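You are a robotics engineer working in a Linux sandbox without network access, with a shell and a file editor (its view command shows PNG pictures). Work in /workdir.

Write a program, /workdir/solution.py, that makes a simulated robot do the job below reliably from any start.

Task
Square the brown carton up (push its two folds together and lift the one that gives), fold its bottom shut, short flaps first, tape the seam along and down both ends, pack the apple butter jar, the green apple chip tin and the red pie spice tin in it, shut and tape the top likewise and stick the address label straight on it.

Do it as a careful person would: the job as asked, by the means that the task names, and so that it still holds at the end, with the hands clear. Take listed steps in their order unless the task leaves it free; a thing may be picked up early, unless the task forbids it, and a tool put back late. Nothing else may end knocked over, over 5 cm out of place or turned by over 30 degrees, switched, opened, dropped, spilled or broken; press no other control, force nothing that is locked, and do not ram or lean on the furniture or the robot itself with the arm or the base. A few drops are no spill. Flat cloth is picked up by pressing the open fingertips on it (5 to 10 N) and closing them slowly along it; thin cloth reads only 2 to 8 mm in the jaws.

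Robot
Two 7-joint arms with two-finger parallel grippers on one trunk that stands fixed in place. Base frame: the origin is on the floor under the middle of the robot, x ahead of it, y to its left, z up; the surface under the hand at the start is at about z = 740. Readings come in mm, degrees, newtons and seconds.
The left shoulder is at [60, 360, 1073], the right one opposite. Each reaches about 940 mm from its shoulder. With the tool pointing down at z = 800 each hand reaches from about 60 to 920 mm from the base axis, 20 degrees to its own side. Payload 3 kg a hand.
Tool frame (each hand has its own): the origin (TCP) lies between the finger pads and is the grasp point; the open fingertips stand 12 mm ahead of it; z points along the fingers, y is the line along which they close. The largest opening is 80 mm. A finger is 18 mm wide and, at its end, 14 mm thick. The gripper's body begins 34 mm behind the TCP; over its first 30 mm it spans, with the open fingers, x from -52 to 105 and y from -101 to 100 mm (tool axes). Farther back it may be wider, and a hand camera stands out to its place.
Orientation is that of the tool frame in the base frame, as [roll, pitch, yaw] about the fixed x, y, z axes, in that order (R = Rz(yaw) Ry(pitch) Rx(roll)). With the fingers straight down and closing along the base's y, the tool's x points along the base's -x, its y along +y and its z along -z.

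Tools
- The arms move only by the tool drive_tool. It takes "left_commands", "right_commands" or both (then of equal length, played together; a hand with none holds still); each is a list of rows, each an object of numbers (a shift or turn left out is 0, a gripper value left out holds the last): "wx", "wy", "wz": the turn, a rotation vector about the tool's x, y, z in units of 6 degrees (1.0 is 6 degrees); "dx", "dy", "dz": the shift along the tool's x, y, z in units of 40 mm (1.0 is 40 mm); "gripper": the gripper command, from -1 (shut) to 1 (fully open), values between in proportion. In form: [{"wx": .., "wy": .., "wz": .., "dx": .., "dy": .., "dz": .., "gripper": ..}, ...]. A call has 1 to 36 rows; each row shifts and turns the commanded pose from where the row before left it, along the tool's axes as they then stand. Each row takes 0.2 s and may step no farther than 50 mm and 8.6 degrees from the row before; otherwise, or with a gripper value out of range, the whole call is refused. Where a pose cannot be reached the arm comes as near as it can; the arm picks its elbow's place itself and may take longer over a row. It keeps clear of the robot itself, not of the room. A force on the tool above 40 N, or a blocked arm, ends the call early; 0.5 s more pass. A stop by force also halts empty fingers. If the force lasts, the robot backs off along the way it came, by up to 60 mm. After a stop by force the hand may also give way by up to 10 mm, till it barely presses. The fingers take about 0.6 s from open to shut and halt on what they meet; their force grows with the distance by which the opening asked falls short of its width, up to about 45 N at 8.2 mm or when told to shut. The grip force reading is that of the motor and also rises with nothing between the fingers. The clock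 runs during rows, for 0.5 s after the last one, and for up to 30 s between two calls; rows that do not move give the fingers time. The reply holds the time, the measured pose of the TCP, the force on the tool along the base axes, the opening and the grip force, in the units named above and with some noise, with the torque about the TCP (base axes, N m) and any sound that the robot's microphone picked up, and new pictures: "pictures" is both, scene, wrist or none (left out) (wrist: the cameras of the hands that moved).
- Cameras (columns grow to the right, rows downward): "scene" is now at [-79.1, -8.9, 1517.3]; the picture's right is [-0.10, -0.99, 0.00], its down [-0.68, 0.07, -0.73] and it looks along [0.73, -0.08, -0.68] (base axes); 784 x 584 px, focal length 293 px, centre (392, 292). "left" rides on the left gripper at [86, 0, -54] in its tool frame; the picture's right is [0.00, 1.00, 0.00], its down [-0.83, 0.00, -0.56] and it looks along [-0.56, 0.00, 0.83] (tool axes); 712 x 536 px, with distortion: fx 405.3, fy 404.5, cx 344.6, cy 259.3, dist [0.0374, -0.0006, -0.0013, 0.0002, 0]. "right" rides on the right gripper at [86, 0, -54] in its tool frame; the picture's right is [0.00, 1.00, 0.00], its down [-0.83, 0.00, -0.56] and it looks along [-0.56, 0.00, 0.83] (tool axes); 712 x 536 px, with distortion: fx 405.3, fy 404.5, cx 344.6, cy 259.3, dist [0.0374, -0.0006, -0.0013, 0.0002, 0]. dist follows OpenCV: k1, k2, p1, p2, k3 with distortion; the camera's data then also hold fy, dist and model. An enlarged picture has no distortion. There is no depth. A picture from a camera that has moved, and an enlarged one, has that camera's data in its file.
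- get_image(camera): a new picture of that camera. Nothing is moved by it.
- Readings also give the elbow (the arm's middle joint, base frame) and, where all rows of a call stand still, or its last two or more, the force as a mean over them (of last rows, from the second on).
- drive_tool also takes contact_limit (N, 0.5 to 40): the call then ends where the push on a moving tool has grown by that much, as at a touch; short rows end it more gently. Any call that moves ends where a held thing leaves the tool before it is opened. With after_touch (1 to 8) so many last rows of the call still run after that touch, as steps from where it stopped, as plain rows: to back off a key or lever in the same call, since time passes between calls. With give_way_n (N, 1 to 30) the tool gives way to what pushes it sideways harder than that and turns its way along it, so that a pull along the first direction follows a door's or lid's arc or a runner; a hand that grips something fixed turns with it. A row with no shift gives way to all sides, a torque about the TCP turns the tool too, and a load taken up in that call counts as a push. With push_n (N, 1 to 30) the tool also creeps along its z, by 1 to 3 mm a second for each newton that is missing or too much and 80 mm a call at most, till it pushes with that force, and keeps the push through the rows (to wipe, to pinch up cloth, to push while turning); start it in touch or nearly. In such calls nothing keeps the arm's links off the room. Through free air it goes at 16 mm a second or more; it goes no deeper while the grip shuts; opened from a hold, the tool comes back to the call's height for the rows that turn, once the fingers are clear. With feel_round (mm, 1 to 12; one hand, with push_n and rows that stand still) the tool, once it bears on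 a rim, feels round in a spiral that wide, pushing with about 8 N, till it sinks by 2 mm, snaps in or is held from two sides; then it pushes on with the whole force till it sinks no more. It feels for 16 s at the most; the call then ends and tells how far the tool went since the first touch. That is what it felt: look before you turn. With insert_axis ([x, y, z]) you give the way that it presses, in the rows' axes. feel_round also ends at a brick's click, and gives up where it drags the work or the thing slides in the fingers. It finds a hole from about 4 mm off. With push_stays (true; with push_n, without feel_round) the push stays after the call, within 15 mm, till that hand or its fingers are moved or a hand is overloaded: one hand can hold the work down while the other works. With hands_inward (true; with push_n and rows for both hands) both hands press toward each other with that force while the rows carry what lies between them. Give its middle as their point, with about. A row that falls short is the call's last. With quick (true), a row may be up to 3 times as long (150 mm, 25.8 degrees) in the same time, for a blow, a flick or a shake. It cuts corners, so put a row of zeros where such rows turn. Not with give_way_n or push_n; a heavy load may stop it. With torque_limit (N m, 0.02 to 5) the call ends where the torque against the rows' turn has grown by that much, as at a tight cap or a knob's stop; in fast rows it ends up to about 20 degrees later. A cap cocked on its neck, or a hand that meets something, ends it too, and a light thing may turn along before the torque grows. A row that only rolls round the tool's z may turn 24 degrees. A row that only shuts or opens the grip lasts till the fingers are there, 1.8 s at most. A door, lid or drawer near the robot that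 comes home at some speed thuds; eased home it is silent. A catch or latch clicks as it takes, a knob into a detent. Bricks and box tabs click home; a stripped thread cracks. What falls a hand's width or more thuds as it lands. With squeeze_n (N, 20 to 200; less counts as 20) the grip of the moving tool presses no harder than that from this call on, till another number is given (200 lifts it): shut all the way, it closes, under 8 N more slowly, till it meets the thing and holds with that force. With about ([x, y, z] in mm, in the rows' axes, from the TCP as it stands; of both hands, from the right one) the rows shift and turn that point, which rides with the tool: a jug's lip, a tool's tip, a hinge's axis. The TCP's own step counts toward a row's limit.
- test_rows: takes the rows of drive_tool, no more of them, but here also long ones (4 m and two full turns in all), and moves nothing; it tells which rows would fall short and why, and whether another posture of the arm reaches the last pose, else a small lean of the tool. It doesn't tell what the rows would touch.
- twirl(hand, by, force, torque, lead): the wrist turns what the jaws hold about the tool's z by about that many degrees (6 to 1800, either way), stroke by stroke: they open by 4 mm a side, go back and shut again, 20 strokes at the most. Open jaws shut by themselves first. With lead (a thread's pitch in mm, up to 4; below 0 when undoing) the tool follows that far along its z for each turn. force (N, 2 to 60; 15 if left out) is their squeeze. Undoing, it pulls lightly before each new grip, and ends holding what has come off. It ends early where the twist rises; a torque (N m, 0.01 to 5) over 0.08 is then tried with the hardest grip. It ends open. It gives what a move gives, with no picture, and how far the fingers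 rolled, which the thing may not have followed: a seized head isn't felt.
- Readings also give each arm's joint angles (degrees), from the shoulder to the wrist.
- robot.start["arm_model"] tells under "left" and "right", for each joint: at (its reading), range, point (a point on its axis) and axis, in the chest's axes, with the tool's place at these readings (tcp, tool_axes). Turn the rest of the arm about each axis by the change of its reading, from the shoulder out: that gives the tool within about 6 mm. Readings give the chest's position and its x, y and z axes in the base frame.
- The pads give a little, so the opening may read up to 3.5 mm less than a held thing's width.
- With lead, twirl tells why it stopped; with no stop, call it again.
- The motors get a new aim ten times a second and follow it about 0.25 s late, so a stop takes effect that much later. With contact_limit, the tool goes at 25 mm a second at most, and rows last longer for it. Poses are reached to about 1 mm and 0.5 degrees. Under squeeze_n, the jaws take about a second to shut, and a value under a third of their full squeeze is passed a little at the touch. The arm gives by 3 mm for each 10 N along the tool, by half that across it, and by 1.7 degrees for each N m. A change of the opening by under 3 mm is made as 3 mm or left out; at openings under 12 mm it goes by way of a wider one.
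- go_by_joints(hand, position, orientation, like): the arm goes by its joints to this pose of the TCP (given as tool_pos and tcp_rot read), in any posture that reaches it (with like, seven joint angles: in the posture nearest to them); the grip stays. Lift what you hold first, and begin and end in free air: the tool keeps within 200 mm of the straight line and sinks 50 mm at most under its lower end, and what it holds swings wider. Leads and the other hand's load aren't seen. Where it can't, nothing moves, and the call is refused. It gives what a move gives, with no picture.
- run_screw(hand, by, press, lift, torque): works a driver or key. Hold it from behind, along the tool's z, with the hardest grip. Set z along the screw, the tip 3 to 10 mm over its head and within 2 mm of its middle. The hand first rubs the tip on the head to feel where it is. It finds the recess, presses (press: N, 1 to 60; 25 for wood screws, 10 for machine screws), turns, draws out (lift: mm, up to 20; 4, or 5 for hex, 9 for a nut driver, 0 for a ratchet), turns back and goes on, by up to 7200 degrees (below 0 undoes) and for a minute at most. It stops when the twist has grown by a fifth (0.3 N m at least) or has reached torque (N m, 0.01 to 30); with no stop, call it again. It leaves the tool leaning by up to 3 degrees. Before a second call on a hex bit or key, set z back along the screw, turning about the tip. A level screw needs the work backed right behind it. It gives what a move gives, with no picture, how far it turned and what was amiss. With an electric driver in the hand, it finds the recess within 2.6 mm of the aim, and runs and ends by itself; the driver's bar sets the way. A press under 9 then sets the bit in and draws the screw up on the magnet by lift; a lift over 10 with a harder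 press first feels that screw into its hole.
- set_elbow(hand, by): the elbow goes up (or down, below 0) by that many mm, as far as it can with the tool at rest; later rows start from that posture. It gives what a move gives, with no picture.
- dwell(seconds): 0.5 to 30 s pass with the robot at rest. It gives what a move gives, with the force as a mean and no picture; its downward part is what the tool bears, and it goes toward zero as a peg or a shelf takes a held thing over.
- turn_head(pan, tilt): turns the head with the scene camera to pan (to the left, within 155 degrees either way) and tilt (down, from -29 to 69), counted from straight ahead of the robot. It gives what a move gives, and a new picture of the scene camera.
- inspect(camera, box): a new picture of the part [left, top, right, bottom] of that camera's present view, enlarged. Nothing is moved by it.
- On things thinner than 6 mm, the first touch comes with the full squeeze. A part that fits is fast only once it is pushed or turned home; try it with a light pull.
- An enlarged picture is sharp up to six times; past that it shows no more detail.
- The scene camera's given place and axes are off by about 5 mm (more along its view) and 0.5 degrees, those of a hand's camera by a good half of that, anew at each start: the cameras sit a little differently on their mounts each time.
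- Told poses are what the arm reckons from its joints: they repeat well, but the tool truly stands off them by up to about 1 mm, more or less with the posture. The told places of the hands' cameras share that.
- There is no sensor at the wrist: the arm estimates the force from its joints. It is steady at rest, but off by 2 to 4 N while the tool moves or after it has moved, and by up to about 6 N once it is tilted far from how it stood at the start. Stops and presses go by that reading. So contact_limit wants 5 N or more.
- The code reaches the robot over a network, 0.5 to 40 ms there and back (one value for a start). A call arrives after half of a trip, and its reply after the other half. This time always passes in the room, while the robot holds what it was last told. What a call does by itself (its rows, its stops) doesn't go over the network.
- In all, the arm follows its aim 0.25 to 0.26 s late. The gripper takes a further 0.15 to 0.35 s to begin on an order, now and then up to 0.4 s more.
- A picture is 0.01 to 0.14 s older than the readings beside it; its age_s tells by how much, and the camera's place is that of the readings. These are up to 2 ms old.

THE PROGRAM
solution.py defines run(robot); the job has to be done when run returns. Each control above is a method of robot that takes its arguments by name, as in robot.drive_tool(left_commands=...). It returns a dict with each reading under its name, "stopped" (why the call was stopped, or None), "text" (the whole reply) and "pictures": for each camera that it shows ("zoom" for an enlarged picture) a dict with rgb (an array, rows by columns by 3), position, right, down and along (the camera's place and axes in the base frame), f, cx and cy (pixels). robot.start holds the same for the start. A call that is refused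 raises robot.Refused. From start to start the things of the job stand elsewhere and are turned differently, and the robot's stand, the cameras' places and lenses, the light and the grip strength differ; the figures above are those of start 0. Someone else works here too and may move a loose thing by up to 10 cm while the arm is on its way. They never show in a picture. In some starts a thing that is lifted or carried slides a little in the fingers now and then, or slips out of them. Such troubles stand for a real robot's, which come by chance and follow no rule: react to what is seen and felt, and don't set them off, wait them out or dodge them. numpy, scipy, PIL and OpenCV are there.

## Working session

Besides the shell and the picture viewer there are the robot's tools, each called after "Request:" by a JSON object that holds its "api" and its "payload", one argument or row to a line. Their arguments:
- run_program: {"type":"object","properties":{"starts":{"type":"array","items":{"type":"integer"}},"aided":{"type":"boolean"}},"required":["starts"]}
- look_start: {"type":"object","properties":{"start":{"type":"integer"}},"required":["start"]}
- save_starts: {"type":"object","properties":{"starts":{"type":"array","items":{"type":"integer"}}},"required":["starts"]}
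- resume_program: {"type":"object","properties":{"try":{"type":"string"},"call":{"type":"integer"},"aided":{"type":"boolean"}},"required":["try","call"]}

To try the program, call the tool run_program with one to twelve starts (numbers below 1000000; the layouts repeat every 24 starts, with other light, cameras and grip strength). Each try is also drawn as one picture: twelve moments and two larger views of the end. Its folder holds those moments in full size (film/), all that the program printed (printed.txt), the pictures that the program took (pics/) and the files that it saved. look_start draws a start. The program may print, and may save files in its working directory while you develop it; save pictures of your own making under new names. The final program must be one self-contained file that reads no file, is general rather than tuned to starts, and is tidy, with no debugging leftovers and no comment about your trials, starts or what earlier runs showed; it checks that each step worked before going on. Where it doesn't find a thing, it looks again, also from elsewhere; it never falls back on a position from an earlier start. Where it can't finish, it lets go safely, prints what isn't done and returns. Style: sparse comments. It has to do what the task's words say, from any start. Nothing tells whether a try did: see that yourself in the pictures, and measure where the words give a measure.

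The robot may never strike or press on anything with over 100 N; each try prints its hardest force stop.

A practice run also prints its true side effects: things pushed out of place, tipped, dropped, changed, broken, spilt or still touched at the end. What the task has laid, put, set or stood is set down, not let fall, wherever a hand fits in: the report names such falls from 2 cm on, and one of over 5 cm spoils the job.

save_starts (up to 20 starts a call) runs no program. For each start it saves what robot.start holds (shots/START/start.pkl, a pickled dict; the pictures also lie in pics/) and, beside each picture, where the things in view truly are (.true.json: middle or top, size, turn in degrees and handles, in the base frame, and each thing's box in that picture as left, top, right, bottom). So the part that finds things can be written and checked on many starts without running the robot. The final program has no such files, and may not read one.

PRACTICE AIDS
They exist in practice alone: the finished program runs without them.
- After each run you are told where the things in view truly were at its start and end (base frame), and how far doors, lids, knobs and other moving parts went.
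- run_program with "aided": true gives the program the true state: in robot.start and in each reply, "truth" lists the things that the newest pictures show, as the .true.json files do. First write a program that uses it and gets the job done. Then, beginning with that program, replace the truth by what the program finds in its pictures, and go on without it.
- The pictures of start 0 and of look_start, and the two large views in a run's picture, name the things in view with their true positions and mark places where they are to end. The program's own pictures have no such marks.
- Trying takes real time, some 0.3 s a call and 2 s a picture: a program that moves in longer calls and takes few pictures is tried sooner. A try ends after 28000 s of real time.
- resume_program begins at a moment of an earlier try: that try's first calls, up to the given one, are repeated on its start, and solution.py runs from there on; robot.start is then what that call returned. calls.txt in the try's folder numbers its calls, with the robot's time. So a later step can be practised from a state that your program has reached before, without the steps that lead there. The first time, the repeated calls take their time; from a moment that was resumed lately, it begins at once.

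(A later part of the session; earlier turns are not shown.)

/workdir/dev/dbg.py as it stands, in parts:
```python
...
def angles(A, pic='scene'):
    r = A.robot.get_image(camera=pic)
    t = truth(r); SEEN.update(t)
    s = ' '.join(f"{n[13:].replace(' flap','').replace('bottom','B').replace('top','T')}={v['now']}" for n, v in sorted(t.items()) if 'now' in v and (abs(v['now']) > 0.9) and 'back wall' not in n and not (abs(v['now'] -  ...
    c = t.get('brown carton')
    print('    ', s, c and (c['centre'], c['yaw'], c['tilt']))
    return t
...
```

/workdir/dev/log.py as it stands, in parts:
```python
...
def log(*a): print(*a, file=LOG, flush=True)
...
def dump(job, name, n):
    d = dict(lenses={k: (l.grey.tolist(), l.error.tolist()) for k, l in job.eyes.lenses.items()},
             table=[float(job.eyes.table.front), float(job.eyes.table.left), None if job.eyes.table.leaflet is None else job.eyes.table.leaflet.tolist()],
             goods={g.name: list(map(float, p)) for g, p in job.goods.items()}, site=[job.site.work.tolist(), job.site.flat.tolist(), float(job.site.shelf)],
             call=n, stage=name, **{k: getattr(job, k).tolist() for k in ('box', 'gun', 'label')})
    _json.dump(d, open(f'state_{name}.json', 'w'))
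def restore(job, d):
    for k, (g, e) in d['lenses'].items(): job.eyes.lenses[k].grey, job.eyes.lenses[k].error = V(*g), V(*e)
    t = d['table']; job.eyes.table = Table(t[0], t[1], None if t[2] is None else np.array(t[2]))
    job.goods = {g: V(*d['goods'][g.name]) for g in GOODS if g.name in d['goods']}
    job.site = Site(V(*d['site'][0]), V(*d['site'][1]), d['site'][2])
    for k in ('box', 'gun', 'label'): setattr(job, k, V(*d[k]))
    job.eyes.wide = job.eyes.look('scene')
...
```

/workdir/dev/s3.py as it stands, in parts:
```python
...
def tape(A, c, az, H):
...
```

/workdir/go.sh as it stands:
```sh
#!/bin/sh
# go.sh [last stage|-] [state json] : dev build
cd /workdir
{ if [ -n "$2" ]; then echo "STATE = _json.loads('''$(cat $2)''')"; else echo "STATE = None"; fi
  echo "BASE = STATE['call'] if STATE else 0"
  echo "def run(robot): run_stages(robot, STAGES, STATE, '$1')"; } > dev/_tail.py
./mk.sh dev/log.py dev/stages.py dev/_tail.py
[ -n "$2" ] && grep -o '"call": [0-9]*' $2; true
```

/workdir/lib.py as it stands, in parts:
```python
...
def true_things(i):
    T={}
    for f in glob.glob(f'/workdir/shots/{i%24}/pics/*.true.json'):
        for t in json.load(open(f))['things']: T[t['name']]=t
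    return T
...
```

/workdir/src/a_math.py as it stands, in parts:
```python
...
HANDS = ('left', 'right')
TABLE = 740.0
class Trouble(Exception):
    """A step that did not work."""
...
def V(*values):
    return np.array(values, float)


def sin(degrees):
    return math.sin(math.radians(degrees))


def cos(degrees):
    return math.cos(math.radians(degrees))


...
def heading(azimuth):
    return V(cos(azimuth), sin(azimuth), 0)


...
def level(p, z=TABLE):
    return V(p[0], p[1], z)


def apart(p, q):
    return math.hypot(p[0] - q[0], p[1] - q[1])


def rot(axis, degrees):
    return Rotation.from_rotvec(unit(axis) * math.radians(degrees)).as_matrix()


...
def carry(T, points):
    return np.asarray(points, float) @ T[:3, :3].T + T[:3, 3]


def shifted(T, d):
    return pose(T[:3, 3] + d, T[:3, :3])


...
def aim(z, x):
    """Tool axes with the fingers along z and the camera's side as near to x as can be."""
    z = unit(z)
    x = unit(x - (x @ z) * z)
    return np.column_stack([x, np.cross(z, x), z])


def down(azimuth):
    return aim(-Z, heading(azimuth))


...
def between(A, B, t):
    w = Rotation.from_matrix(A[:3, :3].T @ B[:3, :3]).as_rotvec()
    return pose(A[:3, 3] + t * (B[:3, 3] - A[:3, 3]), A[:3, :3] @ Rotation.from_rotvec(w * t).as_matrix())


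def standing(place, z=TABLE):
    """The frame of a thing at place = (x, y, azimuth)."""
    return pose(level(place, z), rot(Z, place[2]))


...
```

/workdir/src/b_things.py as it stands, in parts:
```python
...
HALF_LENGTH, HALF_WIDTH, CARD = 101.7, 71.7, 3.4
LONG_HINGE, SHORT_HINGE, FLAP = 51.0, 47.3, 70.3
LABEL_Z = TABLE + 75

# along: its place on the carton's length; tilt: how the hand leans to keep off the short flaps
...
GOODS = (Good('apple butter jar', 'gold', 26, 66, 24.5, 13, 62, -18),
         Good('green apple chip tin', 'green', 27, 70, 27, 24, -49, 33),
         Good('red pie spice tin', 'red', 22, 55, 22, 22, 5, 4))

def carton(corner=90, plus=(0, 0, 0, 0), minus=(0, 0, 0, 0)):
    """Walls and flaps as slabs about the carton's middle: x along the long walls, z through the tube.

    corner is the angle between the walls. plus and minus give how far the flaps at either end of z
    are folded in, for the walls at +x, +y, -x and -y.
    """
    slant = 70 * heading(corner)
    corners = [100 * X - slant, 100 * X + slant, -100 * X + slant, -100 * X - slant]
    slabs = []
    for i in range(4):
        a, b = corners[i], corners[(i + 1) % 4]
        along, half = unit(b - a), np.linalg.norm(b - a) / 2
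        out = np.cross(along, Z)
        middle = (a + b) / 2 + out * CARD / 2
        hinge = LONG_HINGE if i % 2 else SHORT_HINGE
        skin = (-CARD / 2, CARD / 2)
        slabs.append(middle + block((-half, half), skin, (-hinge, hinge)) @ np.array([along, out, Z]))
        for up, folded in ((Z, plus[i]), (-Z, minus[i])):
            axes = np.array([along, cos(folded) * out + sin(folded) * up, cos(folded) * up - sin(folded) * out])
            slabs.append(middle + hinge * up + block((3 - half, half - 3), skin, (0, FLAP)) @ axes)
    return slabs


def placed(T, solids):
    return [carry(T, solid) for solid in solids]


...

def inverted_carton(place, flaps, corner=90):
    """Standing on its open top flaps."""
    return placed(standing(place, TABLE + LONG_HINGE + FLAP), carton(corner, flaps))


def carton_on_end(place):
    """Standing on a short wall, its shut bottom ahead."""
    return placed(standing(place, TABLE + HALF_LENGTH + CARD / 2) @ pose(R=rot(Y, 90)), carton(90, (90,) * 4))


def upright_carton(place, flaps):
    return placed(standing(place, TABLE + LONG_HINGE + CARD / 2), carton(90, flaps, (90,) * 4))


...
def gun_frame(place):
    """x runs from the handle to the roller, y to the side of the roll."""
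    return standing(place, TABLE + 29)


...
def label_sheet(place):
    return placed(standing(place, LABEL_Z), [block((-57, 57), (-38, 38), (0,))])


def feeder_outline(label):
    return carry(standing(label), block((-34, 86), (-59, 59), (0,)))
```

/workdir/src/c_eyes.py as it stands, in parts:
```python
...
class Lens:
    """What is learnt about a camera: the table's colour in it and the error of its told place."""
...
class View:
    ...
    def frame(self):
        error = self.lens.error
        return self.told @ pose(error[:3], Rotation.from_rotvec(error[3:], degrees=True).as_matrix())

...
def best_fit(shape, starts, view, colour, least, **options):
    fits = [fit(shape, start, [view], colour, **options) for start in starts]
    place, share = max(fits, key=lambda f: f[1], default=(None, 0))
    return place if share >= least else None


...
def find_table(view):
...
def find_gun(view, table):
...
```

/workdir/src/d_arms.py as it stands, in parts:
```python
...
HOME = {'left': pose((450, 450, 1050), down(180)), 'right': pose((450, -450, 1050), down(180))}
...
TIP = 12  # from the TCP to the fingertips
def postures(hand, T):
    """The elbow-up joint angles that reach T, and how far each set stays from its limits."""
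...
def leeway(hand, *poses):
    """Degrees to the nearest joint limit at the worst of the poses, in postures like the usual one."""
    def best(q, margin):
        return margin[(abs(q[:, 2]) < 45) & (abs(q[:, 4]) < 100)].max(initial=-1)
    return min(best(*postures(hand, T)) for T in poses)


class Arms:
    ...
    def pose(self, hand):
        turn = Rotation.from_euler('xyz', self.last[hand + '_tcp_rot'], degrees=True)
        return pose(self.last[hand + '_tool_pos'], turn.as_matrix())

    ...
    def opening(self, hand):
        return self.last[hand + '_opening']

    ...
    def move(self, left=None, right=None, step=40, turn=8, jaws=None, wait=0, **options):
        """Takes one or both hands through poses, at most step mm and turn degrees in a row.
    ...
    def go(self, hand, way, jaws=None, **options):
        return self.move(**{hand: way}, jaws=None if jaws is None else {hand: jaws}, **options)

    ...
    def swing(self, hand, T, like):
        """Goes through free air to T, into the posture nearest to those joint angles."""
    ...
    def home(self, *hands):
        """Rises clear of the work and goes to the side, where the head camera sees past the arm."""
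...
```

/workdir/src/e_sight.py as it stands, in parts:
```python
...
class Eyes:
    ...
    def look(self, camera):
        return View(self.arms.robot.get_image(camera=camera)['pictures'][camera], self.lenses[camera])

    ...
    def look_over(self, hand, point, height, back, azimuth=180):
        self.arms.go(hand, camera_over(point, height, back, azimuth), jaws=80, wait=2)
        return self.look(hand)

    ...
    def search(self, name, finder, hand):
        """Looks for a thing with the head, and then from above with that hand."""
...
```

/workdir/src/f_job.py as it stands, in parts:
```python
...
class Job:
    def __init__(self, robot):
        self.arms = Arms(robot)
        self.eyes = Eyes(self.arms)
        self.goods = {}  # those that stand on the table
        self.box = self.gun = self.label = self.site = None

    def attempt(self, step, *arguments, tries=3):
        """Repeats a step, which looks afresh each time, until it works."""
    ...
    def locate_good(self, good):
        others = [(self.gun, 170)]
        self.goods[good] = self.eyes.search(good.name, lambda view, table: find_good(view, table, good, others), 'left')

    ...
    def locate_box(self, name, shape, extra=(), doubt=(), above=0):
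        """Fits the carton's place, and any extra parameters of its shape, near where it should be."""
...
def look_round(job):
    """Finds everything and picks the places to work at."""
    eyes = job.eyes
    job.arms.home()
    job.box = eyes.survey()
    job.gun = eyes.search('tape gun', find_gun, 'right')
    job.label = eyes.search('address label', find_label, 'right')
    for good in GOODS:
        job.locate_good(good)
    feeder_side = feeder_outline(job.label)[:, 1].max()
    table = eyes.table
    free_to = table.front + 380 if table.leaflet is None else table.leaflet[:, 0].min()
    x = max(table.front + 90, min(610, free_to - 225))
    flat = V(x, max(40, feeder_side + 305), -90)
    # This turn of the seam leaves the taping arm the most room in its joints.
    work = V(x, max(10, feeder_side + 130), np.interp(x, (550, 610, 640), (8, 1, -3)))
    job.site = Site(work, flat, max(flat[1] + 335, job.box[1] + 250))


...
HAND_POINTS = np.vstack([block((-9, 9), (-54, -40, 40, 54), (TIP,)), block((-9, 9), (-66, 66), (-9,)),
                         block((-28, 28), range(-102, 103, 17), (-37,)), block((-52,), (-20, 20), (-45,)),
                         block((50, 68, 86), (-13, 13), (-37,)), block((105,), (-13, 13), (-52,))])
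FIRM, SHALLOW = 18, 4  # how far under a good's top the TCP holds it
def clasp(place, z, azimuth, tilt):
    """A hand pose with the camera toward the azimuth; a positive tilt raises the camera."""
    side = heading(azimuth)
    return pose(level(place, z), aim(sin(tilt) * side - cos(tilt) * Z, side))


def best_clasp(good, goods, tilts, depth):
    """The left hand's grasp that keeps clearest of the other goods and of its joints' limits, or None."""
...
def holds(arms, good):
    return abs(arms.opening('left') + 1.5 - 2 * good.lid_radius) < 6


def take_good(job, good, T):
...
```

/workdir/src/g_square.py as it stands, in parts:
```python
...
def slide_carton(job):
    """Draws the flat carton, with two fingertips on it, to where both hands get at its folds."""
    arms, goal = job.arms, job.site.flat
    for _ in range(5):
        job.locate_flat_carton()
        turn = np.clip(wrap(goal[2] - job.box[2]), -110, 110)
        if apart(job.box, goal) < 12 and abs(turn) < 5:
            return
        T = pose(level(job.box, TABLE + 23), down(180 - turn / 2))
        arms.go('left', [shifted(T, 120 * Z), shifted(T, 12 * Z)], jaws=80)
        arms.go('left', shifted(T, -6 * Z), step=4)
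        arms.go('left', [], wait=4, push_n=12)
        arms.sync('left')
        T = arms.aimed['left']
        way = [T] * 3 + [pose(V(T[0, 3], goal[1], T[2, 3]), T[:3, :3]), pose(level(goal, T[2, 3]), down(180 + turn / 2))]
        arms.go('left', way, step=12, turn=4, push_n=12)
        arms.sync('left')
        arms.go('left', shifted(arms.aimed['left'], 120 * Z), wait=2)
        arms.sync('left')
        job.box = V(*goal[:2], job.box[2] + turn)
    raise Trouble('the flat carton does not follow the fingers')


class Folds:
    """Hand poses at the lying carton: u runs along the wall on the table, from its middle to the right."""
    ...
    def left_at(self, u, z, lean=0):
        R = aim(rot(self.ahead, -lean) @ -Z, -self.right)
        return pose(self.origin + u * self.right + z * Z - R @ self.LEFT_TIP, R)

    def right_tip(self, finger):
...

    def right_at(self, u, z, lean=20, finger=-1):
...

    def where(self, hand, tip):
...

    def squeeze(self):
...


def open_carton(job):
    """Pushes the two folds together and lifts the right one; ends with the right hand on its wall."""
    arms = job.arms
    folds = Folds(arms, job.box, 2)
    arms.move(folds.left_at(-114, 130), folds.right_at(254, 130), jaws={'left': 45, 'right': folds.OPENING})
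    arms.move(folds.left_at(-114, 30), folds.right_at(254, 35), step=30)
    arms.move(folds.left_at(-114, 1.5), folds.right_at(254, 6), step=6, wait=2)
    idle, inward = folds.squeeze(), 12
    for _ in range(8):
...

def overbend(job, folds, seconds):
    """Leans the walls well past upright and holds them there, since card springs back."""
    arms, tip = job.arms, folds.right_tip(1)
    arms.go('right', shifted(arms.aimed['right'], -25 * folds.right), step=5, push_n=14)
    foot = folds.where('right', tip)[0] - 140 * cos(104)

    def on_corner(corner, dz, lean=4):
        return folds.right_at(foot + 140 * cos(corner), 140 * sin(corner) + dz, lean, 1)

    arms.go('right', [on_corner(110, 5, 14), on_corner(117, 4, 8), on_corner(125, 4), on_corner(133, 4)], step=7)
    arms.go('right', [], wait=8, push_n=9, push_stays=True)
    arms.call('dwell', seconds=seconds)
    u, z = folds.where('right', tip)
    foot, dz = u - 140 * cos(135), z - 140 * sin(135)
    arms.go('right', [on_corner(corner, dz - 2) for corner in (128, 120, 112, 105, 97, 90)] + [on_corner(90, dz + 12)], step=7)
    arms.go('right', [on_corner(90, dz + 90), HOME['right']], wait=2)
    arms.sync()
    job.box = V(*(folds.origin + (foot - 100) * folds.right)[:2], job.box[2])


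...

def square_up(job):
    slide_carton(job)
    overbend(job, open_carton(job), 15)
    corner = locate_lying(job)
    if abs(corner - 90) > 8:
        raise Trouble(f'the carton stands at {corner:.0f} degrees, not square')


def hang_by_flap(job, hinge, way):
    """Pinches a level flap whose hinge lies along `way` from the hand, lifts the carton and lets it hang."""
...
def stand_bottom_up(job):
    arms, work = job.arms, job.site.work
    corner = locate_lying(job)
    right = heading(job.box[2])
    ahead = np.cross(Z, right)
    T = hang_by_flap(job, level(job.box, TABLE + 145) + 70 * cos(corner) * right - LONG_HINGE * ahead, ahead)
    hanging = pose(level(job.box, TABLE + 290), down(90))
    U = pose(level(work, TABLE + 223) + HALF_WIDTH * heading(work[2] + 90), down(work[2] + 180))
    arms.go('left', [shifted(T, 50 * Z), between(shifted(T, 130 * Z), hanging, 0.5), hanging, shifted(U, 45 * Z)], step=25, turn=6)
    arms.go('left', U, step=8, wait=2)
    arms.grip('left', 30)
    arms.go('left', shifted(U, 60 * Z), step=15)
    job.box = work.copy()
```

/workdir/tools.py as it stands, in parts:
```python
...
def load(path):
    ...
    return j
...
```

```bash
cd /workdir; python3 - <<'EOF'
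s=open('src/g_square.py').read()
old=s[s.index('def open_carton'):s.index('def overbend')]
new='''def open_carton(job, height):
    """Pushes the folds together, the right one at that height, and lifts it; the right hand stays on it."""
    arms = job.arms
    folds = Folds(arms, job.box, 2)

    def beside(inward):
        return folds.left_at(inward - 114, 1.5), folds.right_at(254 - inward, height)

    def tips():
        return folds.where('left', folds.LEFT_TIP)[0], folds.where('right', folds.right_tip(-1))[0]

    def follow(legs, **options):
        """Each leg: the corner's angle, the fingers' preload, the left end's rise and the left hand's lean."""
        lefts = [folds.left_at(left + 140 * (1 - cos(corner)) - 4 * sin(corner) + 200 * (1 - cos(rise)) + preload,
                               1.5 + 200 * sin(rise), lean) for corner, preload, rise, lean in legs]
        rights = [folds.right_at(right - preload, 140 * sin(corner) + 1) for corner, preload, _, _ in legs]
        arms.move(lefts, rights, **options)

    arms.move(folds.left_at(-114, 130), folds.right_at(254, 130), jaws={'left': 45, 'right': folds.OPENING})
    arms.move(folds.left_at(-114, 35), folds.right_at(254, 40), step=30)
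    if arms.move(*beside(0), step=8, wait=2, contact_limit=12):
        raise Trouble('a finger struck the flat carton')
    idle, inward = folds.squeeze(), 12
    while True:
        arms.move(*beside(inward), step=3, wait=2)
        if folds.squeeze() - idle > 29:
            break
        inward += min(8, (32 - folds.squeeze() + idle) * 0.42)
        if inward > 42:
            arms.move(*beside(0), step=5)
            raise Trouble('the folds do not push back')
    left, right = tips()
    give = (inward - 114 - left + right - 254 + inward) / 2
    follow([(6, give, 0, 0), (10, give, 0, 0), (14, give * 0.8, 0, 0), (20, give * 0.45, 0, 0)], step=5, wait=1)
    if right - left - np.ptp(tips()) < 4.2:
        arms.move(*[[near, far] for near, far in zip(beside(14), beside(0))], step=5)
        raise Trouble('the fold does not give')
    follow([(30, 4, 0, 0), (40, 2, 0, 0), (48, 1, 0, 0), (54, 1, 2, 14), (62, 1, 4, 27), (72, 0, 7, 38),
            (80, 0, 7, 40), (88, 0, 7, 40)], step=7, turn=4)
    T = arms.aimed['right']
    arms.go('right', [T] * 4 + [shifted(T, -15 * folds.right)], step=4, push_n=17, push_stays=True)
    T = arms.aimed['left']
    arms.go('left', [shifted(T, -15 * folds.right), shifted(T, 20 * Z - 45 * folds.right)], step=8)
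    arms.go('left', [shifted(T, 130 * Z - 110 * folds.right), HOME['left']])
    return folds


'''
s=s.replace(old,new)
s=s.replace('''def square_up(job):
    slide_carton(job)
    overbend(job, open_carton(job), 15)
''','''def square_up(job, heights):
    slide_carton(job)
    overbend(job, open_carton(job, next(heights)), 28)
''')
s=s.replace("T = pose(level(job.box, TABLE + 23), down(180 - turn / 2))","T = pose(level(job.box, TABLE + 25), down(180 - turn / 2))").replace("arms.go('left', shifted(T, -6 * Z), step=4)","arms.go('left', shifted(T, -3 * Z), step=4)")
s=s.replace("    job.box = work.copy()\n","    job.box = work.copy()\n    locate_standing(job, OPEN)\n")
open('src/g_square.py','w').write(s)

s=open('src/b_things.py').read()
old=s[s.index('def inverted_carton'):s.index('def carton_on_end')]
s=s.replace(old,'''def standing_carton(place, flaps, corner, bottom_up):
    """Bottom up, it stands on its open top flaps; else on its shut bottom."""
    z = TABLE + LONG_HINGE + (FLAP if bottom_up else CARD / 2)
    return placed(standing(place, z), carton(corner, flaps, OPEN if bottom_up else SHUT))


''')
old=s[s.index('def upright_carton'):s.index('def lid')]
s=s.replace(old,'').replace("carton(90, (90,) * 4))","carton(90, SHUT))").replace("plus=(0, 0, 0, 0), minus=(0, 0, 0, 0)","plus=OPEN, minus=OPEN")
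s=s.replace("LABEL_Z = TABLE + 75\n","OPEN, SHUT = (0, 0, 0, 0), (90, 90, 90, 90)\nLABEL_Z = TABLE + 75\n")
open('src/b_things.py','w').write(s)

s=open('src/f_job.py').read()
s=s.replace("        self.box = self.gun = self.label = self.site = None\n","""        self.box = self.gun = self.gun_home = self.label = self.site = None
        self.bottom_up = True

    def rim(self):
        \"\"\"The height of the upper long flaps' hinges.\"\"\"
        return TABLE + 2 * LONG_HINGE + (FLAP if self.bottom_up else CARD / 2) + 0.5

    def on_box(self, along, across, z):
        return level(self.box, z) + along * heading(self.box[2]) + across * heading(self.box[2] + 90)
""")
s=s.replace("job.gun = eyes.search(","job.gun = job.gun_home = eyes.search(")
open('src/f_job.py','w').write(s)
EOF
cat > src/h_close.py <<'EOF'


# ---------------------------------------------------------------- folding the flaps

def locate_standing(job, flaps, close=False):
    """Flaps are counted far, left, near, right. Returns their angles."""
    def shape(p):
        return standing_carton(p[:3], p[3:7], p[7], job.bottom_up)

    above = job.rim() - TABLE + 290 if close else 0
    found, views = job.locate_box('standing', shape, (*flaps, 90), (6, 6, 6, 6, 4), above)
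    return found[:4], views


def touching(R, point, normal):
    """The pose with axes R whose fingertips touch, at point, a face with that outward normal."""
    return pose(point - R @ V(9 * np.clip(-5 * R[:, 0] @ normal, -1, 1), 0, TIP), R)


def preload(angle):
    return np.interp(angle, (0, 30), (3, 1))


def fold_short(job, hand):
    """Shut fingertips follow a short flap's edge past level: the left hand the near one, the right the far one."""
    arms, sign = job.arms, 1 if hand == 'left' else -1
    inward, side = sign * heading(job.box[2]), sign * heading(job.box[2] + 90)
    hinge = job.on_box(-sign * HALF_LENGTH, sign * 27, job.rim() - 4)
    most = 108 if job.bottom_up else 104

    def edge(angle, dz):
        lean = 0 if hand == 'left' else np.interp(angle, (20, 65), (20, 0))
        R = aim(-cos(lean) * Z - sin(lean) * side, side)
        tip = hinge + (70 * sin(angle) - 4) * inward + (70 * cos(angle) + 1.75 * sin(angle) + dz) * Z + 9 * side
        return pose(tip - R @ V(9, 0, TIP), R)

    arms.go(hand, [edge(0, 70), edge(0, 14)], jaws=0, step=30)
    arms.go(hand, edge(0, -3), step=7, wait=1)
    arms.go(hand, [edge(a, -preload(a)) for a in range(5, 31, 5)], step=6)
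    arms.go(hand, [edge(a, -1) for a in np.linspace(40, most, 8)], step=10, wait=3)
    arms.go(hand, [edge(a, 2) for a in np.linspace(most, 50, 5)] + [edge(50, 15)], step=14)
    arms.go(hand, [edge(50, 110), HOME[hand]])


def long_edge(job, hand, angle, dz):
    """Shut fingertips on the edge of the long flap on that hand's side."""
    inward = heading(job.box[2] + (-90 if hand == 'left' else 90))
    tilt = np.interp(angle, (0, 50), (28, 42))
    R = aim(sin(tilt) * inward - cos(tilt) * Z, -inward)
    along, outer = sin(angle) * inward + cos(angle) * Z, sin(angle) * Z - cos(angle) * inward
    edge = level(job.box, job.rim()) - HALF_WIDTH * inward + 70 * along + (1.75 + 9 * max(0, sin(angle + tilt - 90))) * outer
    return pose(edge + dz * Z - TIP * R[:, 2], R)


def long_arc(job, hand, first, last, steps):
    return [long_edge(job, hand, a, -preload(a)) for a in np.linspace(first, last, steps)]


def leave_long(job, hand):
    arms = job.arms
    arms.go(hand, [long_edge(job, hand, a, 3) for a in np.linspace(90, 35, 5)] + [long_edge(job, hand, 35, 40)], step=14)
    arms.go(hand, [long_edge(job, hand, 20, 100), HOME[hand]])


def fold_right_long(job, start):
    """The left hand keeps both short flaps down until the long one is over them."""
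    arms, left = job.arms, heading(job.box[2] + 90)

    def hold(dz):
        return pose(job.on_box(0, 33, job.rim() - 4 + TIP + dz), down(job.box[2] + 90))

    over = long_edge(job, 'right', start, 20)
    arms.move([hold(150), hold(55)], [shifted(over, 70 * Z - 60 * left), over], jaws={'left': 80, 'right': 0}, step=30)
    arms.go('left', hold(1), step=8, wait=1)
    arms.go('right', long_arc(job, 'right', start, start, 1), step=7, wait=2)
    arms.go('right', long_arc(job, 'right', start + 5, 35, 8), step=7)
    arms.go('left', [hold(30), shifted(hold(90), 4 * left), shifted(hold(170), 60 * left), HOME['left']], step=30)
    arms.go('right', long_arc(job, 'right', 45, 91, 6), step=9, wait=3)
    leave_long(job, 'right')


def fold_left_long(job, start):
    arms = job.arms
    arms.go('left', [long_edge(job, 'left', start, 80), long_edge(job, 'left', start, 14)], jaws=0, step=30)
    arms.go('left', long_arc(job, 'left', start, start, 1), step=7, wait=1)
    arms.go('left', long_arc(job, 'left', start + 5, 30, 7) + long_arc(job, 'left', 40, 91, 6), step=9, wait=3)
    leave_long(job, 'left')


def fold_flaps(job):
    start = -4 if job.bottom_up else -15
    lean = 0 if job.bottom_up else -11
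    locate_standing(job, (0, lean, 0, lean), close=True)
    fold_short(job, 'left')
    locate_standing(job, (0, lean, 56, lean), close=True)
    fold_short(job, 'right')
    locate_standing(job, (56, lean, 56, lean), close=True)
    fold_right_long(job, start)
    locate_standing(job, (60, lean, 60, 47), close=True)
    fold_left_long(job, start)
    locate_standing(job, (60, 47, 60, 47), close=True)
EOF
cat > src/i_tape.py <<'EOF'


# ---------------------------------------------------------------- taping

# The hand in the gun's frame. So tilted, the camera's housing backs the handle against the roll's weight.
GUN_GRIP = pose((-40, -18.4, 4), aim(V(sin(17), 0, -cos(17)), -X))
GUN_SLIDING_GRIP = pose((-45, -18.4, 13), aim(-Z, -X))
ROLLER = V(141.5, -51.9, -1)


def locate_gun(job):
    job.gun = job.eyes.search('tape gun', find_gun, 'right')
    T = gun_frame(job.gun) @ GUN_GRIP
    job.arms.go('right', shifted(T, 110 * Z - 25 * heading(job.gun[2])), jaws=50, wait=2)
    place = best_fit(gun_red_parts, [job.gun], job.eyes.look('right'), 'red', 0.6, reaches=(10, 5, 3, 2))
    if place is None:
        raise Trouble('the tape gun is not where it was')
    job.gun = place


def grip_gun(job, grip):
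    arms, T = job.arms, gun_frame(job.gun) @ grip
    arms.go('right', shifted(T, 42 * Z), jaws=50, step=25)
    if arms.go('right', T, step=10, wait=1, contact_limit=12):
        raise Trouble('the fingers struck the tape gun')
    if not 16 < arms.grip('right', 0) < 26:
        raise Trouble('the fingers missed the tape gun')
    return T


def slide_gun(job, to):
    arms, T = job.arms, grip_gun(job, GUN_SLIDING_GRIP)
    U = gun_frame(to) @ GUN_SLIDING_GRIP
    arms.go('right', [shifted(T, 1.5 * Z), shifted(U, 1.5 * Z), U], step=12, wait=1)
    arms.grip('right', 50, wait=1)
    arms.go('right', shifted(U, 45 * Z), step=20)
    job.gun = to


def room_for_gun(job):
    """The nearest place for the gun where the hand that holds it keeps clear of the label feeder."""
    outline = cv2.convexHull(np.vstack([feeder_outline(job.label), *label_sheet(job.label)])[:, :2].astype(np.float32))
    for shift in range(0, 90, 5):
        place = job.gun - shift * heading(job.gun[2] + 90)
        points = carry(gun_frame(place) @ GUN_GRIP, HAND_POINTS)
        if all(cv2.pointPolygonTest(outline, tuple(p[:2]), True) < -14 for p in points[points[:, 2] < LABEL_Z + 30]):
            break
    return place


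def take_gun(job):
    locate_gun(job)
    place = room_for_gun(job)
    if apart(place, job.gun) > 7:
        slide_gun(job, place)
        locate_gun(job)
    T = grip_gun(job, GUN_GRIP)
    job.arms.go('right', shifted(T, 120 * Z), step=15, wait=2)


def put_gun_down(job):
    arms, T = job.arms, gun_frame(job.gun) @ GUN_GRIP
    arms.go('right', [shifted(T, 280 * Z), shifted(T, 25 * Z)], step=30, turn=6)
    arms.go('right', shifted(T, 0.5 * Z), step=5, wait=2, contact_limit=9)
    arms.grip('right', 50, wait=1)
    arms.go('right', shifted(T, 100 * Z), step=25)


def return_gun(job):
    locate_gun(job)
    if apart(job.gun, job.gun_home) > 15:
        slide_gun(job, job.gun_home)
    job.arms.home()


def roller_at(job, along, z, lean):
    """The hand's pose for the gun with its roller there on the seam, its handle leaning away from the robot."""
    ahead = heading(job.box[2])
    nose, roll_side = -cos(lean) * Z - sin(lean) * ahead, cos(lean) * ahead - sin(lean) * Z
    R = np.column_stack([nose, roll_side, np.cross(nose, roll_side)])
    return pose(job.on_box(along, 0, z) - R @ ROLLER, R) @ GUN_GRIP


def hold_flaps(job):
    def hold(dz):
        return pose(job.on_box(-75, 0, job.rim() + 2 + TIP + dz), down(job.box[2] + 180))

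    job.arms.go('left', [hold(110), hold(60)], jaws=70, step=30)
    job.arms.go('left', hold(-6), step=8, wait=2)


def hold_from_the_side(job):
    """Once tape holds the far half of the seam, the left hand makes way for the gun."""
    arms, top = job.arms, job.rim() + 1.75
    ahead, left = heading(job.box[2]), heading(job.box[2] + 90)

    def side(dz):
        return touching(aim(-left - Z, left), job.on_box(10, 48, top + dz), Z)

    T = arms.aimed['left']
    arms.go('left', shifted(T, 25 * Z), step=8)
    arms.go('left', [shifted(T, 40 * Z + 60 * left - 20 * ahead), shifted(T, 60 * Z + 160 * left - 20 * ahead),
                     shifted(side(60), 110 * left), side(25)], jaws=60)
    arms.go('left', side(-4), step=8, wait=2)


def run_tape(job):
    """Up the far wall, along the seam and down the near wall, where a tilt of the gun cuts the tape."""
    arms, top = job.arms, job.rim() + 1.75

    def at(along, dz, lean):
        return roller_at(job, along, top + dz, lean)

    arms.go('right', [shifted(arms.aimed['right'], 200 * Z), at(150, 65, 5)], step=30, turn=6)
    arms.go('right', at(135, -55, 5), step=20, wait=2)
    arms.go('right', at(111, -55, 5), step=5, wait=2)
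    arms.go('right', [at(111, -20, 5)] + [at(103.75 + 8 * cos(a), 10 * sin(a), 5 + a / 9) for a in (0, 30, 60, 90)], step=6)
    arms.go('right', at(20, 10, 15), step=8, wait=1)
    hold_from_the_side(job)
    arms.go('right', at(-100, 10, 15), step=10)
    arms.go('right', [at(-103.75 - 8 * sin(a), 10 * cos(a), 15 - a * 70 / 90) for a in range(0, 91, 15)], step=12, turn=5)
    arms.go('right', at(-111.5, -73, -55), step=8, wait=1)
    arms.go('right', at(-113, -73, -35), turn=3, wait=2)
    arms.go('right', [at(-135, -68, -35), at(-135, 40, -15)], step=15, turn=4)
    T = arms.aimed['left']
    arms.go('left', [shifted(T, 30 * Z), shifted(T, 80 * Z + 80 * heading(job.box[2] + 90)), HOME['left']], step=30)
    arms.go('right', at(-60, 90, 5), step=30, turn=6)


def tape_seam(job):
    job.attempt(take_gun)
    hold_flaps(job)
    run_tape(job)
    put_gun_down(job)
    locate_standing(job, SHUT, close=True)
EOF
cat > src/j_pack.py <<'EOF'


# ---------------------------------------------------------------- turning over and packing

def tip_on_end(job):
    """Two level hands take the carton by its long walls and turn it a quarter, its bottom going away."""
    arms, start = job.arms, job.box.copy()
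    ahead, left = heading(start[2]), heading(start[2] + 90)
    back, up = 62, 150
    reach = HALF_LENGTH + CARD / 2 + back
    end = level(job.site.work) + 60 * ahead + 90 * Y

    def hands(legs, off):
        """Each leg: the angle turned, the height of the grip and how far it has come to the end."""
        grip = level(start) - back * ahead
        return [[pose(grip + t * (end - grip) + z * Z + side * (85.5 + off) * left, rot(left, angle) @ aim(-side * left, Z))
                 for angle, z, t in legs] for side in (1, -1)]

    arms.move(*hands([(0, 240, 0)], 55), jaws={'left': 34, 'right': 34})
    arms.move(*hands([(0, up, 0)], 16), step=25)
    arms.move(*hands([(0, up, 0)], -4), step=5, wait=2)
    way = [(a, up * cos(a) + reach * sin(a) + 14, a / 90) for a in range(0, 91, 10)]
    arms.move(*hands(way, -4), step=15, turn=6)
    arms.move(*hands([(90, reach - 1, 1)], -4), step=4, wait=1)
    arms.move(*hands([(90, reach - 1, 1)], 10), step=5)
    arms.move(*hands([(90, reach + 50, 1)], 30), step=25)
    job.box = V(*(end + (LONG_HINGE + FLAP - up) * ahead)[:2], start[2])


def stand_upright(job):
    arms, work = job.arms, job.site.work
    job.locate_box('on its end', carton_on_end)
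    ahead = heading(job.box[2])
    T = hang_by_flap(job, level(job.box, TABLE + 2 * HALF_LENGTH + CARD / 2) - SHORT_HINGE * ahead, ahead)
    hanging = pose(level(job.box, TABLE + 270), down(job.box[2] + 90))
    U = pose(level(work, TABLE + 150) + HALF_LENGTH * heading(work[2]), down(work[2] + 90))
    arms.go('left', [shifted(T, 50 * Z), between(shifted(T, 90 * Z), hanging, 0.5), hanging, shifted(U, 45 * Z)], step=25, turn=6)
    arms.go('left', U, step=8, wait=2)
    arms.grip('left', 30)
    arms.go('left', shifted(U, 60 * Z), step=15)
    job.box, job.bottom_up = work.copy(), False
    locate_standing(job, OPEN, close=True)


def spread_long_flaps(job):
    """Bends them outward, so that the hand's body can come down to the rim."""
    def at(hand, angle, off=0, up=0):
        inward = heading(job.box[2] + (-90 if hand == 'left' else 90))
        along, inner = sin(angle) * inward + cos(angle) * Z, cos(angle) * inward - sin(angle) * Z
        point = level(job.box, job.rim() + up) - HALF_WIDTH * inward + 48 * along + (1.75 + off) * inner
        return touching(aim(sin(20) * inward - cos(20) * Z, -inward), point, inner)

    arms = job.arms
    arms.move(*[[at(h, 0, -30, 120), at(h, 0, 16, 50)] for h in HANDS], jaws={'left': 60, 'right': 60})
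    arms.move(*[[at(h, 0, 16)] + [at(h, a) for a in range(-10, -101, -15)] for h in HANDS], step=10, wait=2)
    arms.move(*[[at(h, -70), at(h, -45, 5), at(h, -45, 5, 100), HOME[h]] for h in HANDS], step=25)


def erect_long_flaps(job):
    """Pushes them just past upright; they spring back to lean out a little, clear of the short flaps."""
    def at(hand, angle, off=0, up=0):
        inward = heading(job.box[2] + (-90 if hand == 'left' else 90))
        along, outer = sin(angle) * inward + cos(angle) * Z, sin(angle) * Z - cos(angle) * inward
        R = aim(sin(22) * inward - cos(22) * Z, -inward)
        point = level(job.box, job.rim() + up) - (HALF_WIDTH + off) * inward + 52 * along + 1.75 * outer
        return pose(point - R @ V(-9, 0, TIP), R)

    arms = job.arms
    arms.move(*[[at(h, -50, 35, 100), at(h, -50, 35)] for h in HANDS], jaws={'left': 60, 'right': 60}, step=30)
    arms.move(*[[at(h, a) for a in np.linspace(-50, 7, 6)] for h in HANDS], step=12, wait=2)
    arms.move(*[[at(h, -38), at(h, -38, 20, 100), HOME[h]] for h in HANDS], step=25)


def pack_good(job, good):
    arms = job.arms
    locate_standing(job, (0, -48, 0, -48))
    job.locate_good(good)
    grasp = best_clasp(good, job.goods, [good.tilt], SHALLOW)
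    if grasp is None:
        raise Trouble(f'the hand cannot get at the {good.name}')
    T = take_good(job, good, grasp[1])
    width = arms.opening('left')
    # As deep as the hand's body goes, lying on the spread flaps.
    z = job.rim() + 2 - 37 * cos(good.tilt) + 22 * abs(sin(good.tilt))
    U = clasp(job.on_box(good.along, 0, 0), z, job.box[2] + 180, good.tilt)
    high = job.rim() + FLAP + good.height + 15
    arms.go('left', [pose(level(P[:3, 3], high), P[:3, :3]) for P in (T, U)] + [shifted(U, 60 * Z)], step=25)
    if not holds(arms, good):
        raise Trouble(f'the {good.name} slipped out of the fingers')
    arms.go('left', U, step=8, wait=2)
    arms.grip('left', width + 12)
    arms.go('left', pose(level(U[:3, 3], high), U[:3, :3]), step=25)
    del job.goods[good]
    job.eyes.look_over('left', job.box, 330, 110, job.box[2] + 180)
EOF
cat > src/k_label.py <<'EOF'


# ---------------------------------------------------------------- the label

LABEL_POSTURE = (-40, 30, 55, 144, -140, 45, 40)


def pinch_at(tip, azimuth, pitch):
    """The right hand with one finger over the other, their tips at that point."""
    R = aim(cos(pitch) * heading(azimuth) - sin(pitch) * Z, heading(azimuth - 90))
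    return pose(tip - TIP * R[:, 2], R)


def take_label(job):
    """Pinches the end that stands out from the feeder and peels the label back off its liner."""
    arms, eyes = job.arms, job.eyes
    job.label = eyes.search('address label', find_label, 'right')
    view = eyes.look_over('right', job.label, 270, 110, job.label[2] + 180)
    place = best_fit(label_sheet, [job.label], view, 'white', 0.6, reaches=(8, 4, 2))
    if place is None:
        raise Trouble('the address label is not where it was')
    ahead = heading(place[2])
    tip = level(place, LABEL_Z) - 41 * ahead

    def at(along, dz):
        return pinch_at(tip + along * ahead + dz * Z, place[2], 42)

    arms.swing('right', at(-60, 130), LABEL_POSTURE)
    arms.go('right', [at(-60, 130), at(-45, 0)], jaws=40, step=25)
    arms.go('right', at(0, 0), step=8, wait=1)
    eyes.look('right')
    arms.go('right', at(0, 7), jaws=0, step=2, wait=3)
    peel = [at(8 + n - (8 + n) * cos(45), (8 + n) * sin(45)) for n in (10, 40, 80, 120, 150)]
    arms.go('right', peel, step=8, wait=2)
    eyes.look('right')


def stick_label(job):
    """Lets the hanging end land first and lays the rest down from there."""
    arms, azimuth = job.arms, job.box[2]
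    far_end = job.on_box(52, -29, job.rim() + 2)

    def at(along, dz):
        return pinch_at(far_end + along * heading(azimuth) + dz * Z, azimuth, 40)

    arms.go('right', [shifted(arms.aimed['right'], 50 * Z), at(-57, 130), at(-57, 88)], step=25, wait=3)
    arms.go('right', [at(-57, 76), at(-68, 66), at(-80, 47), at(-89, 28), at(-93, 19)], step=4, wait=1)
    arms.grip('right', 20, wait=3)
    arms.go('right', [at(-105, 21), at(-125, 24)], step=3, wait=1)
    arms.go('right', at(-140, 70), step=10)


def press_label(job):
    arms = job.arms
    locate_standing(job, SHUT, close=True)
    for along in (38, 13, -13, -38):
        T = pose(job.on_box(along, -29, job.rim() + 2 + TIP), down(job.box[2] + 180))
        arms.go('left', shifted(T, 14 * Z), jaws=30, step=25)
        arms.go('left', shifted(T, -3 * Z), step=5, wait=2)
        arms.go('left', shifted(T, 14 * Z), step=8)
    locate_standing(job, SHUT, close=True)
EOF
cat > dev/stages.py <<'EOF'
def _label(job):
    locate_standing(job, SHUT, close=True); job.attempt(take_label); stick_label(job)
STAGES = [('look', lambda j: j.attempt(look_round)), ('room', make_room), ('square', lambda j: j.attempt(square_up, iter((9, 10.5, 8)))),
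          ('stand', stand_bottom_up), ('fold1', fold_flaps), ('tape1', tape_seam), ('tip', tip_on_end), ('upright', stand_upright),
          ('spread', spread_long_flaps), ('pack', lambda j: [j.attempt(pack_good, g) for g in GOODS]), ('erect', erect_long_flaps),
          ('fold2', fold_flaps), ('tape2', tape_seam), ('gunback', return_gun), ('label', _label), ('press', press_label)]
EOF
python3 - <<'EOF'
s=open('/workdir/dev/log.py').read()
s=s.replace("call=n, stage=name,","call=n, stage=name, bottom_up=job.bottom_up,").replace("for k in ('box', 'gun', 'label')})","for k in ('box', 'gun', 'gun_home', 'label')})")
s=s.replace("    for k in ('box', 'gun', 'label'): setattr(job, k, V(*d[k]))","    for k in ('box', 'gun', 'gun_home', 'label'): setattr(job, k, V(*d.get(k, d['gun'])))\n    job.bottom_up = d.get('bottom_up', True)")
open('/workdir/dev/log.py','w').write(s)
EOF
./go.sh -
cat > t10.py <<'EOF'
from lib import *
class J: pass
for i in range(24):
    v=View(tools.load(f'shots/{i}/pics/000_scene.png'),Lens(6,.6)); tb=find_table(v); T=true_things(i)
    j=J(); t=T['address label']; j.label=V(*t['centre'][:2],t['yaw']+90)
    t=T.get('red tape gun'); j.gun=V(*t['centre'][:2],t['yaw']) if t else find_gun(v,tb)
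    if j.gun is None: print(i,'no gun',j.label); continue
    p=room_for_gun(j); G=gun_frame(p)
    P=pinch_at(level(j.label,LABEL_Z)-41*heading(j.label[2]),j.label[2],42)
    def fam(P):
        q,m=postures('right',P); k=q[:,4]<-90; return m[k].max(initial=-1)
    print(i,j.gun,j.label,f"slide {apart(p,j.gun):.0f} leeway slide {leeway('right',gun_frame(j.gun)@GUN_SLIDING_GRIP):.0f} grip {leeway('right',G@GUN_GRIP,shifted(G@GUN_GRIP,320*Z)):.0f} label {fam(P):.0f} {fam(shifted(P,-45*heading(j.label[2]))):.0f} {fam(shifted(P,130*Z-60*heading(j.label[2]))):.0f}")
EOF
python3 t10.py
```

```text
0 [ 713.5 -504.3   -6.8] [ 626. -371.   19.] slide 35 leeway slide 61 grip 53 label 17 -1 29
1 [ 776.8 -520.3   10. ] [ 650. -390.    0.] slide 20 leeway slide 50 grip 51 label 14 8 26
2 [ 794.2 -400.1   -2.5] [ 673. -275.   13.] slide 30 leeway slide 52 grip 51 label 17 14 31
3 [ 729. -376.   10.] [ 600. -240.    0.] slide 15 leeway slide 60 grip 54 label 18 16 23
4 [ 814.7 -481.6   12.3] [ 646. -312.   -4.] slide 0 leeway slide 45 grip 48 label 17 14 27
5 [ 730.  -368.3    9.9] [ 600. -240.    0.] slide 20 leeway slide 60 grip 54 label 18 16 23
6 [ 722. -434.  -12.] [ 542. -258.  -17.] slide 0 leeway slide 62 grip 52 label 29 22 23
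7 [ 773.7 -335.5   -0.9] [ 579. -167.    4.] slide 0 leeway slide 55 grip 51 label 22 21 25
8 no gun [ 704. -290.   -1.]
9 [ 539. -530.    4.] [ 331. -328.  -23.] slide 0 leeway slide 37 grip 35 label 5 4 1
10 [ 736.1 -483.8   21.3] [ 689. -266.  -18.] slide 0 leeway slide 56 grip 55 label 41 40 37
11 [ 724. -464.   13.] [ 593. -270.   -3.] slide 0 leeway slide 59 grip 56 label 17 16 22
12 [ 730.2 -522.9   -7.8] [ 621. -350.  -27.] slide 25 leeway slide 58 grip 53 label 37 34 27
13 [ 712.4 -525.    31.3] [ 627. -298.  -19.] slide 0 leeway slide 57 grip 57 label 34 33 30
14 [ 814.7 -395.1   19.8] [ 541. -214.   -5.] slide 0 leeway slide 47 grip 49 label 25 22 21
15 [ 805.3 -549.5   -8.2] [ 592. -377.   -8.] slide 0 leeway slide 46 grip 49 label 11 9 18
16 [ 737.7 -445.8   -3.1] [ 699. -251.   -1.] slide 0 leeway slide 59 grip 53 label 22 20 36
17 [ 713. -513.    7.] [ 574. -333.   11.] slide 0 leeway slide 60 grip 55 label 5 -1 16
18 no gun [ 566. -320.  -11.]
19 [ 702. -503.  -11.] [ 673. -333.   15.] slide 5 leeway slide 62 grip 53 label 20 16 32
20 [ 777. -448.   -3.] [ 774. -282.   19.] slide 0 leeway slide 54 grip 52 label 28 25 47
21 [ 840.5 -447.5   -4.4] [ 706. -255.  -25.] slide 0 leeway slide 43 grip 47 label 54 49 39
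22 [ 696.4 -410.3   14.5] [ 720. -196.    6.] slide 0 leeway slide 61 grip 55 label 23 20 40
23 [ 752.6 -472.1    6.4] [ 632. -300.    1.] slide 0 leeway slide 56 grip 53 label 14 11 24
```

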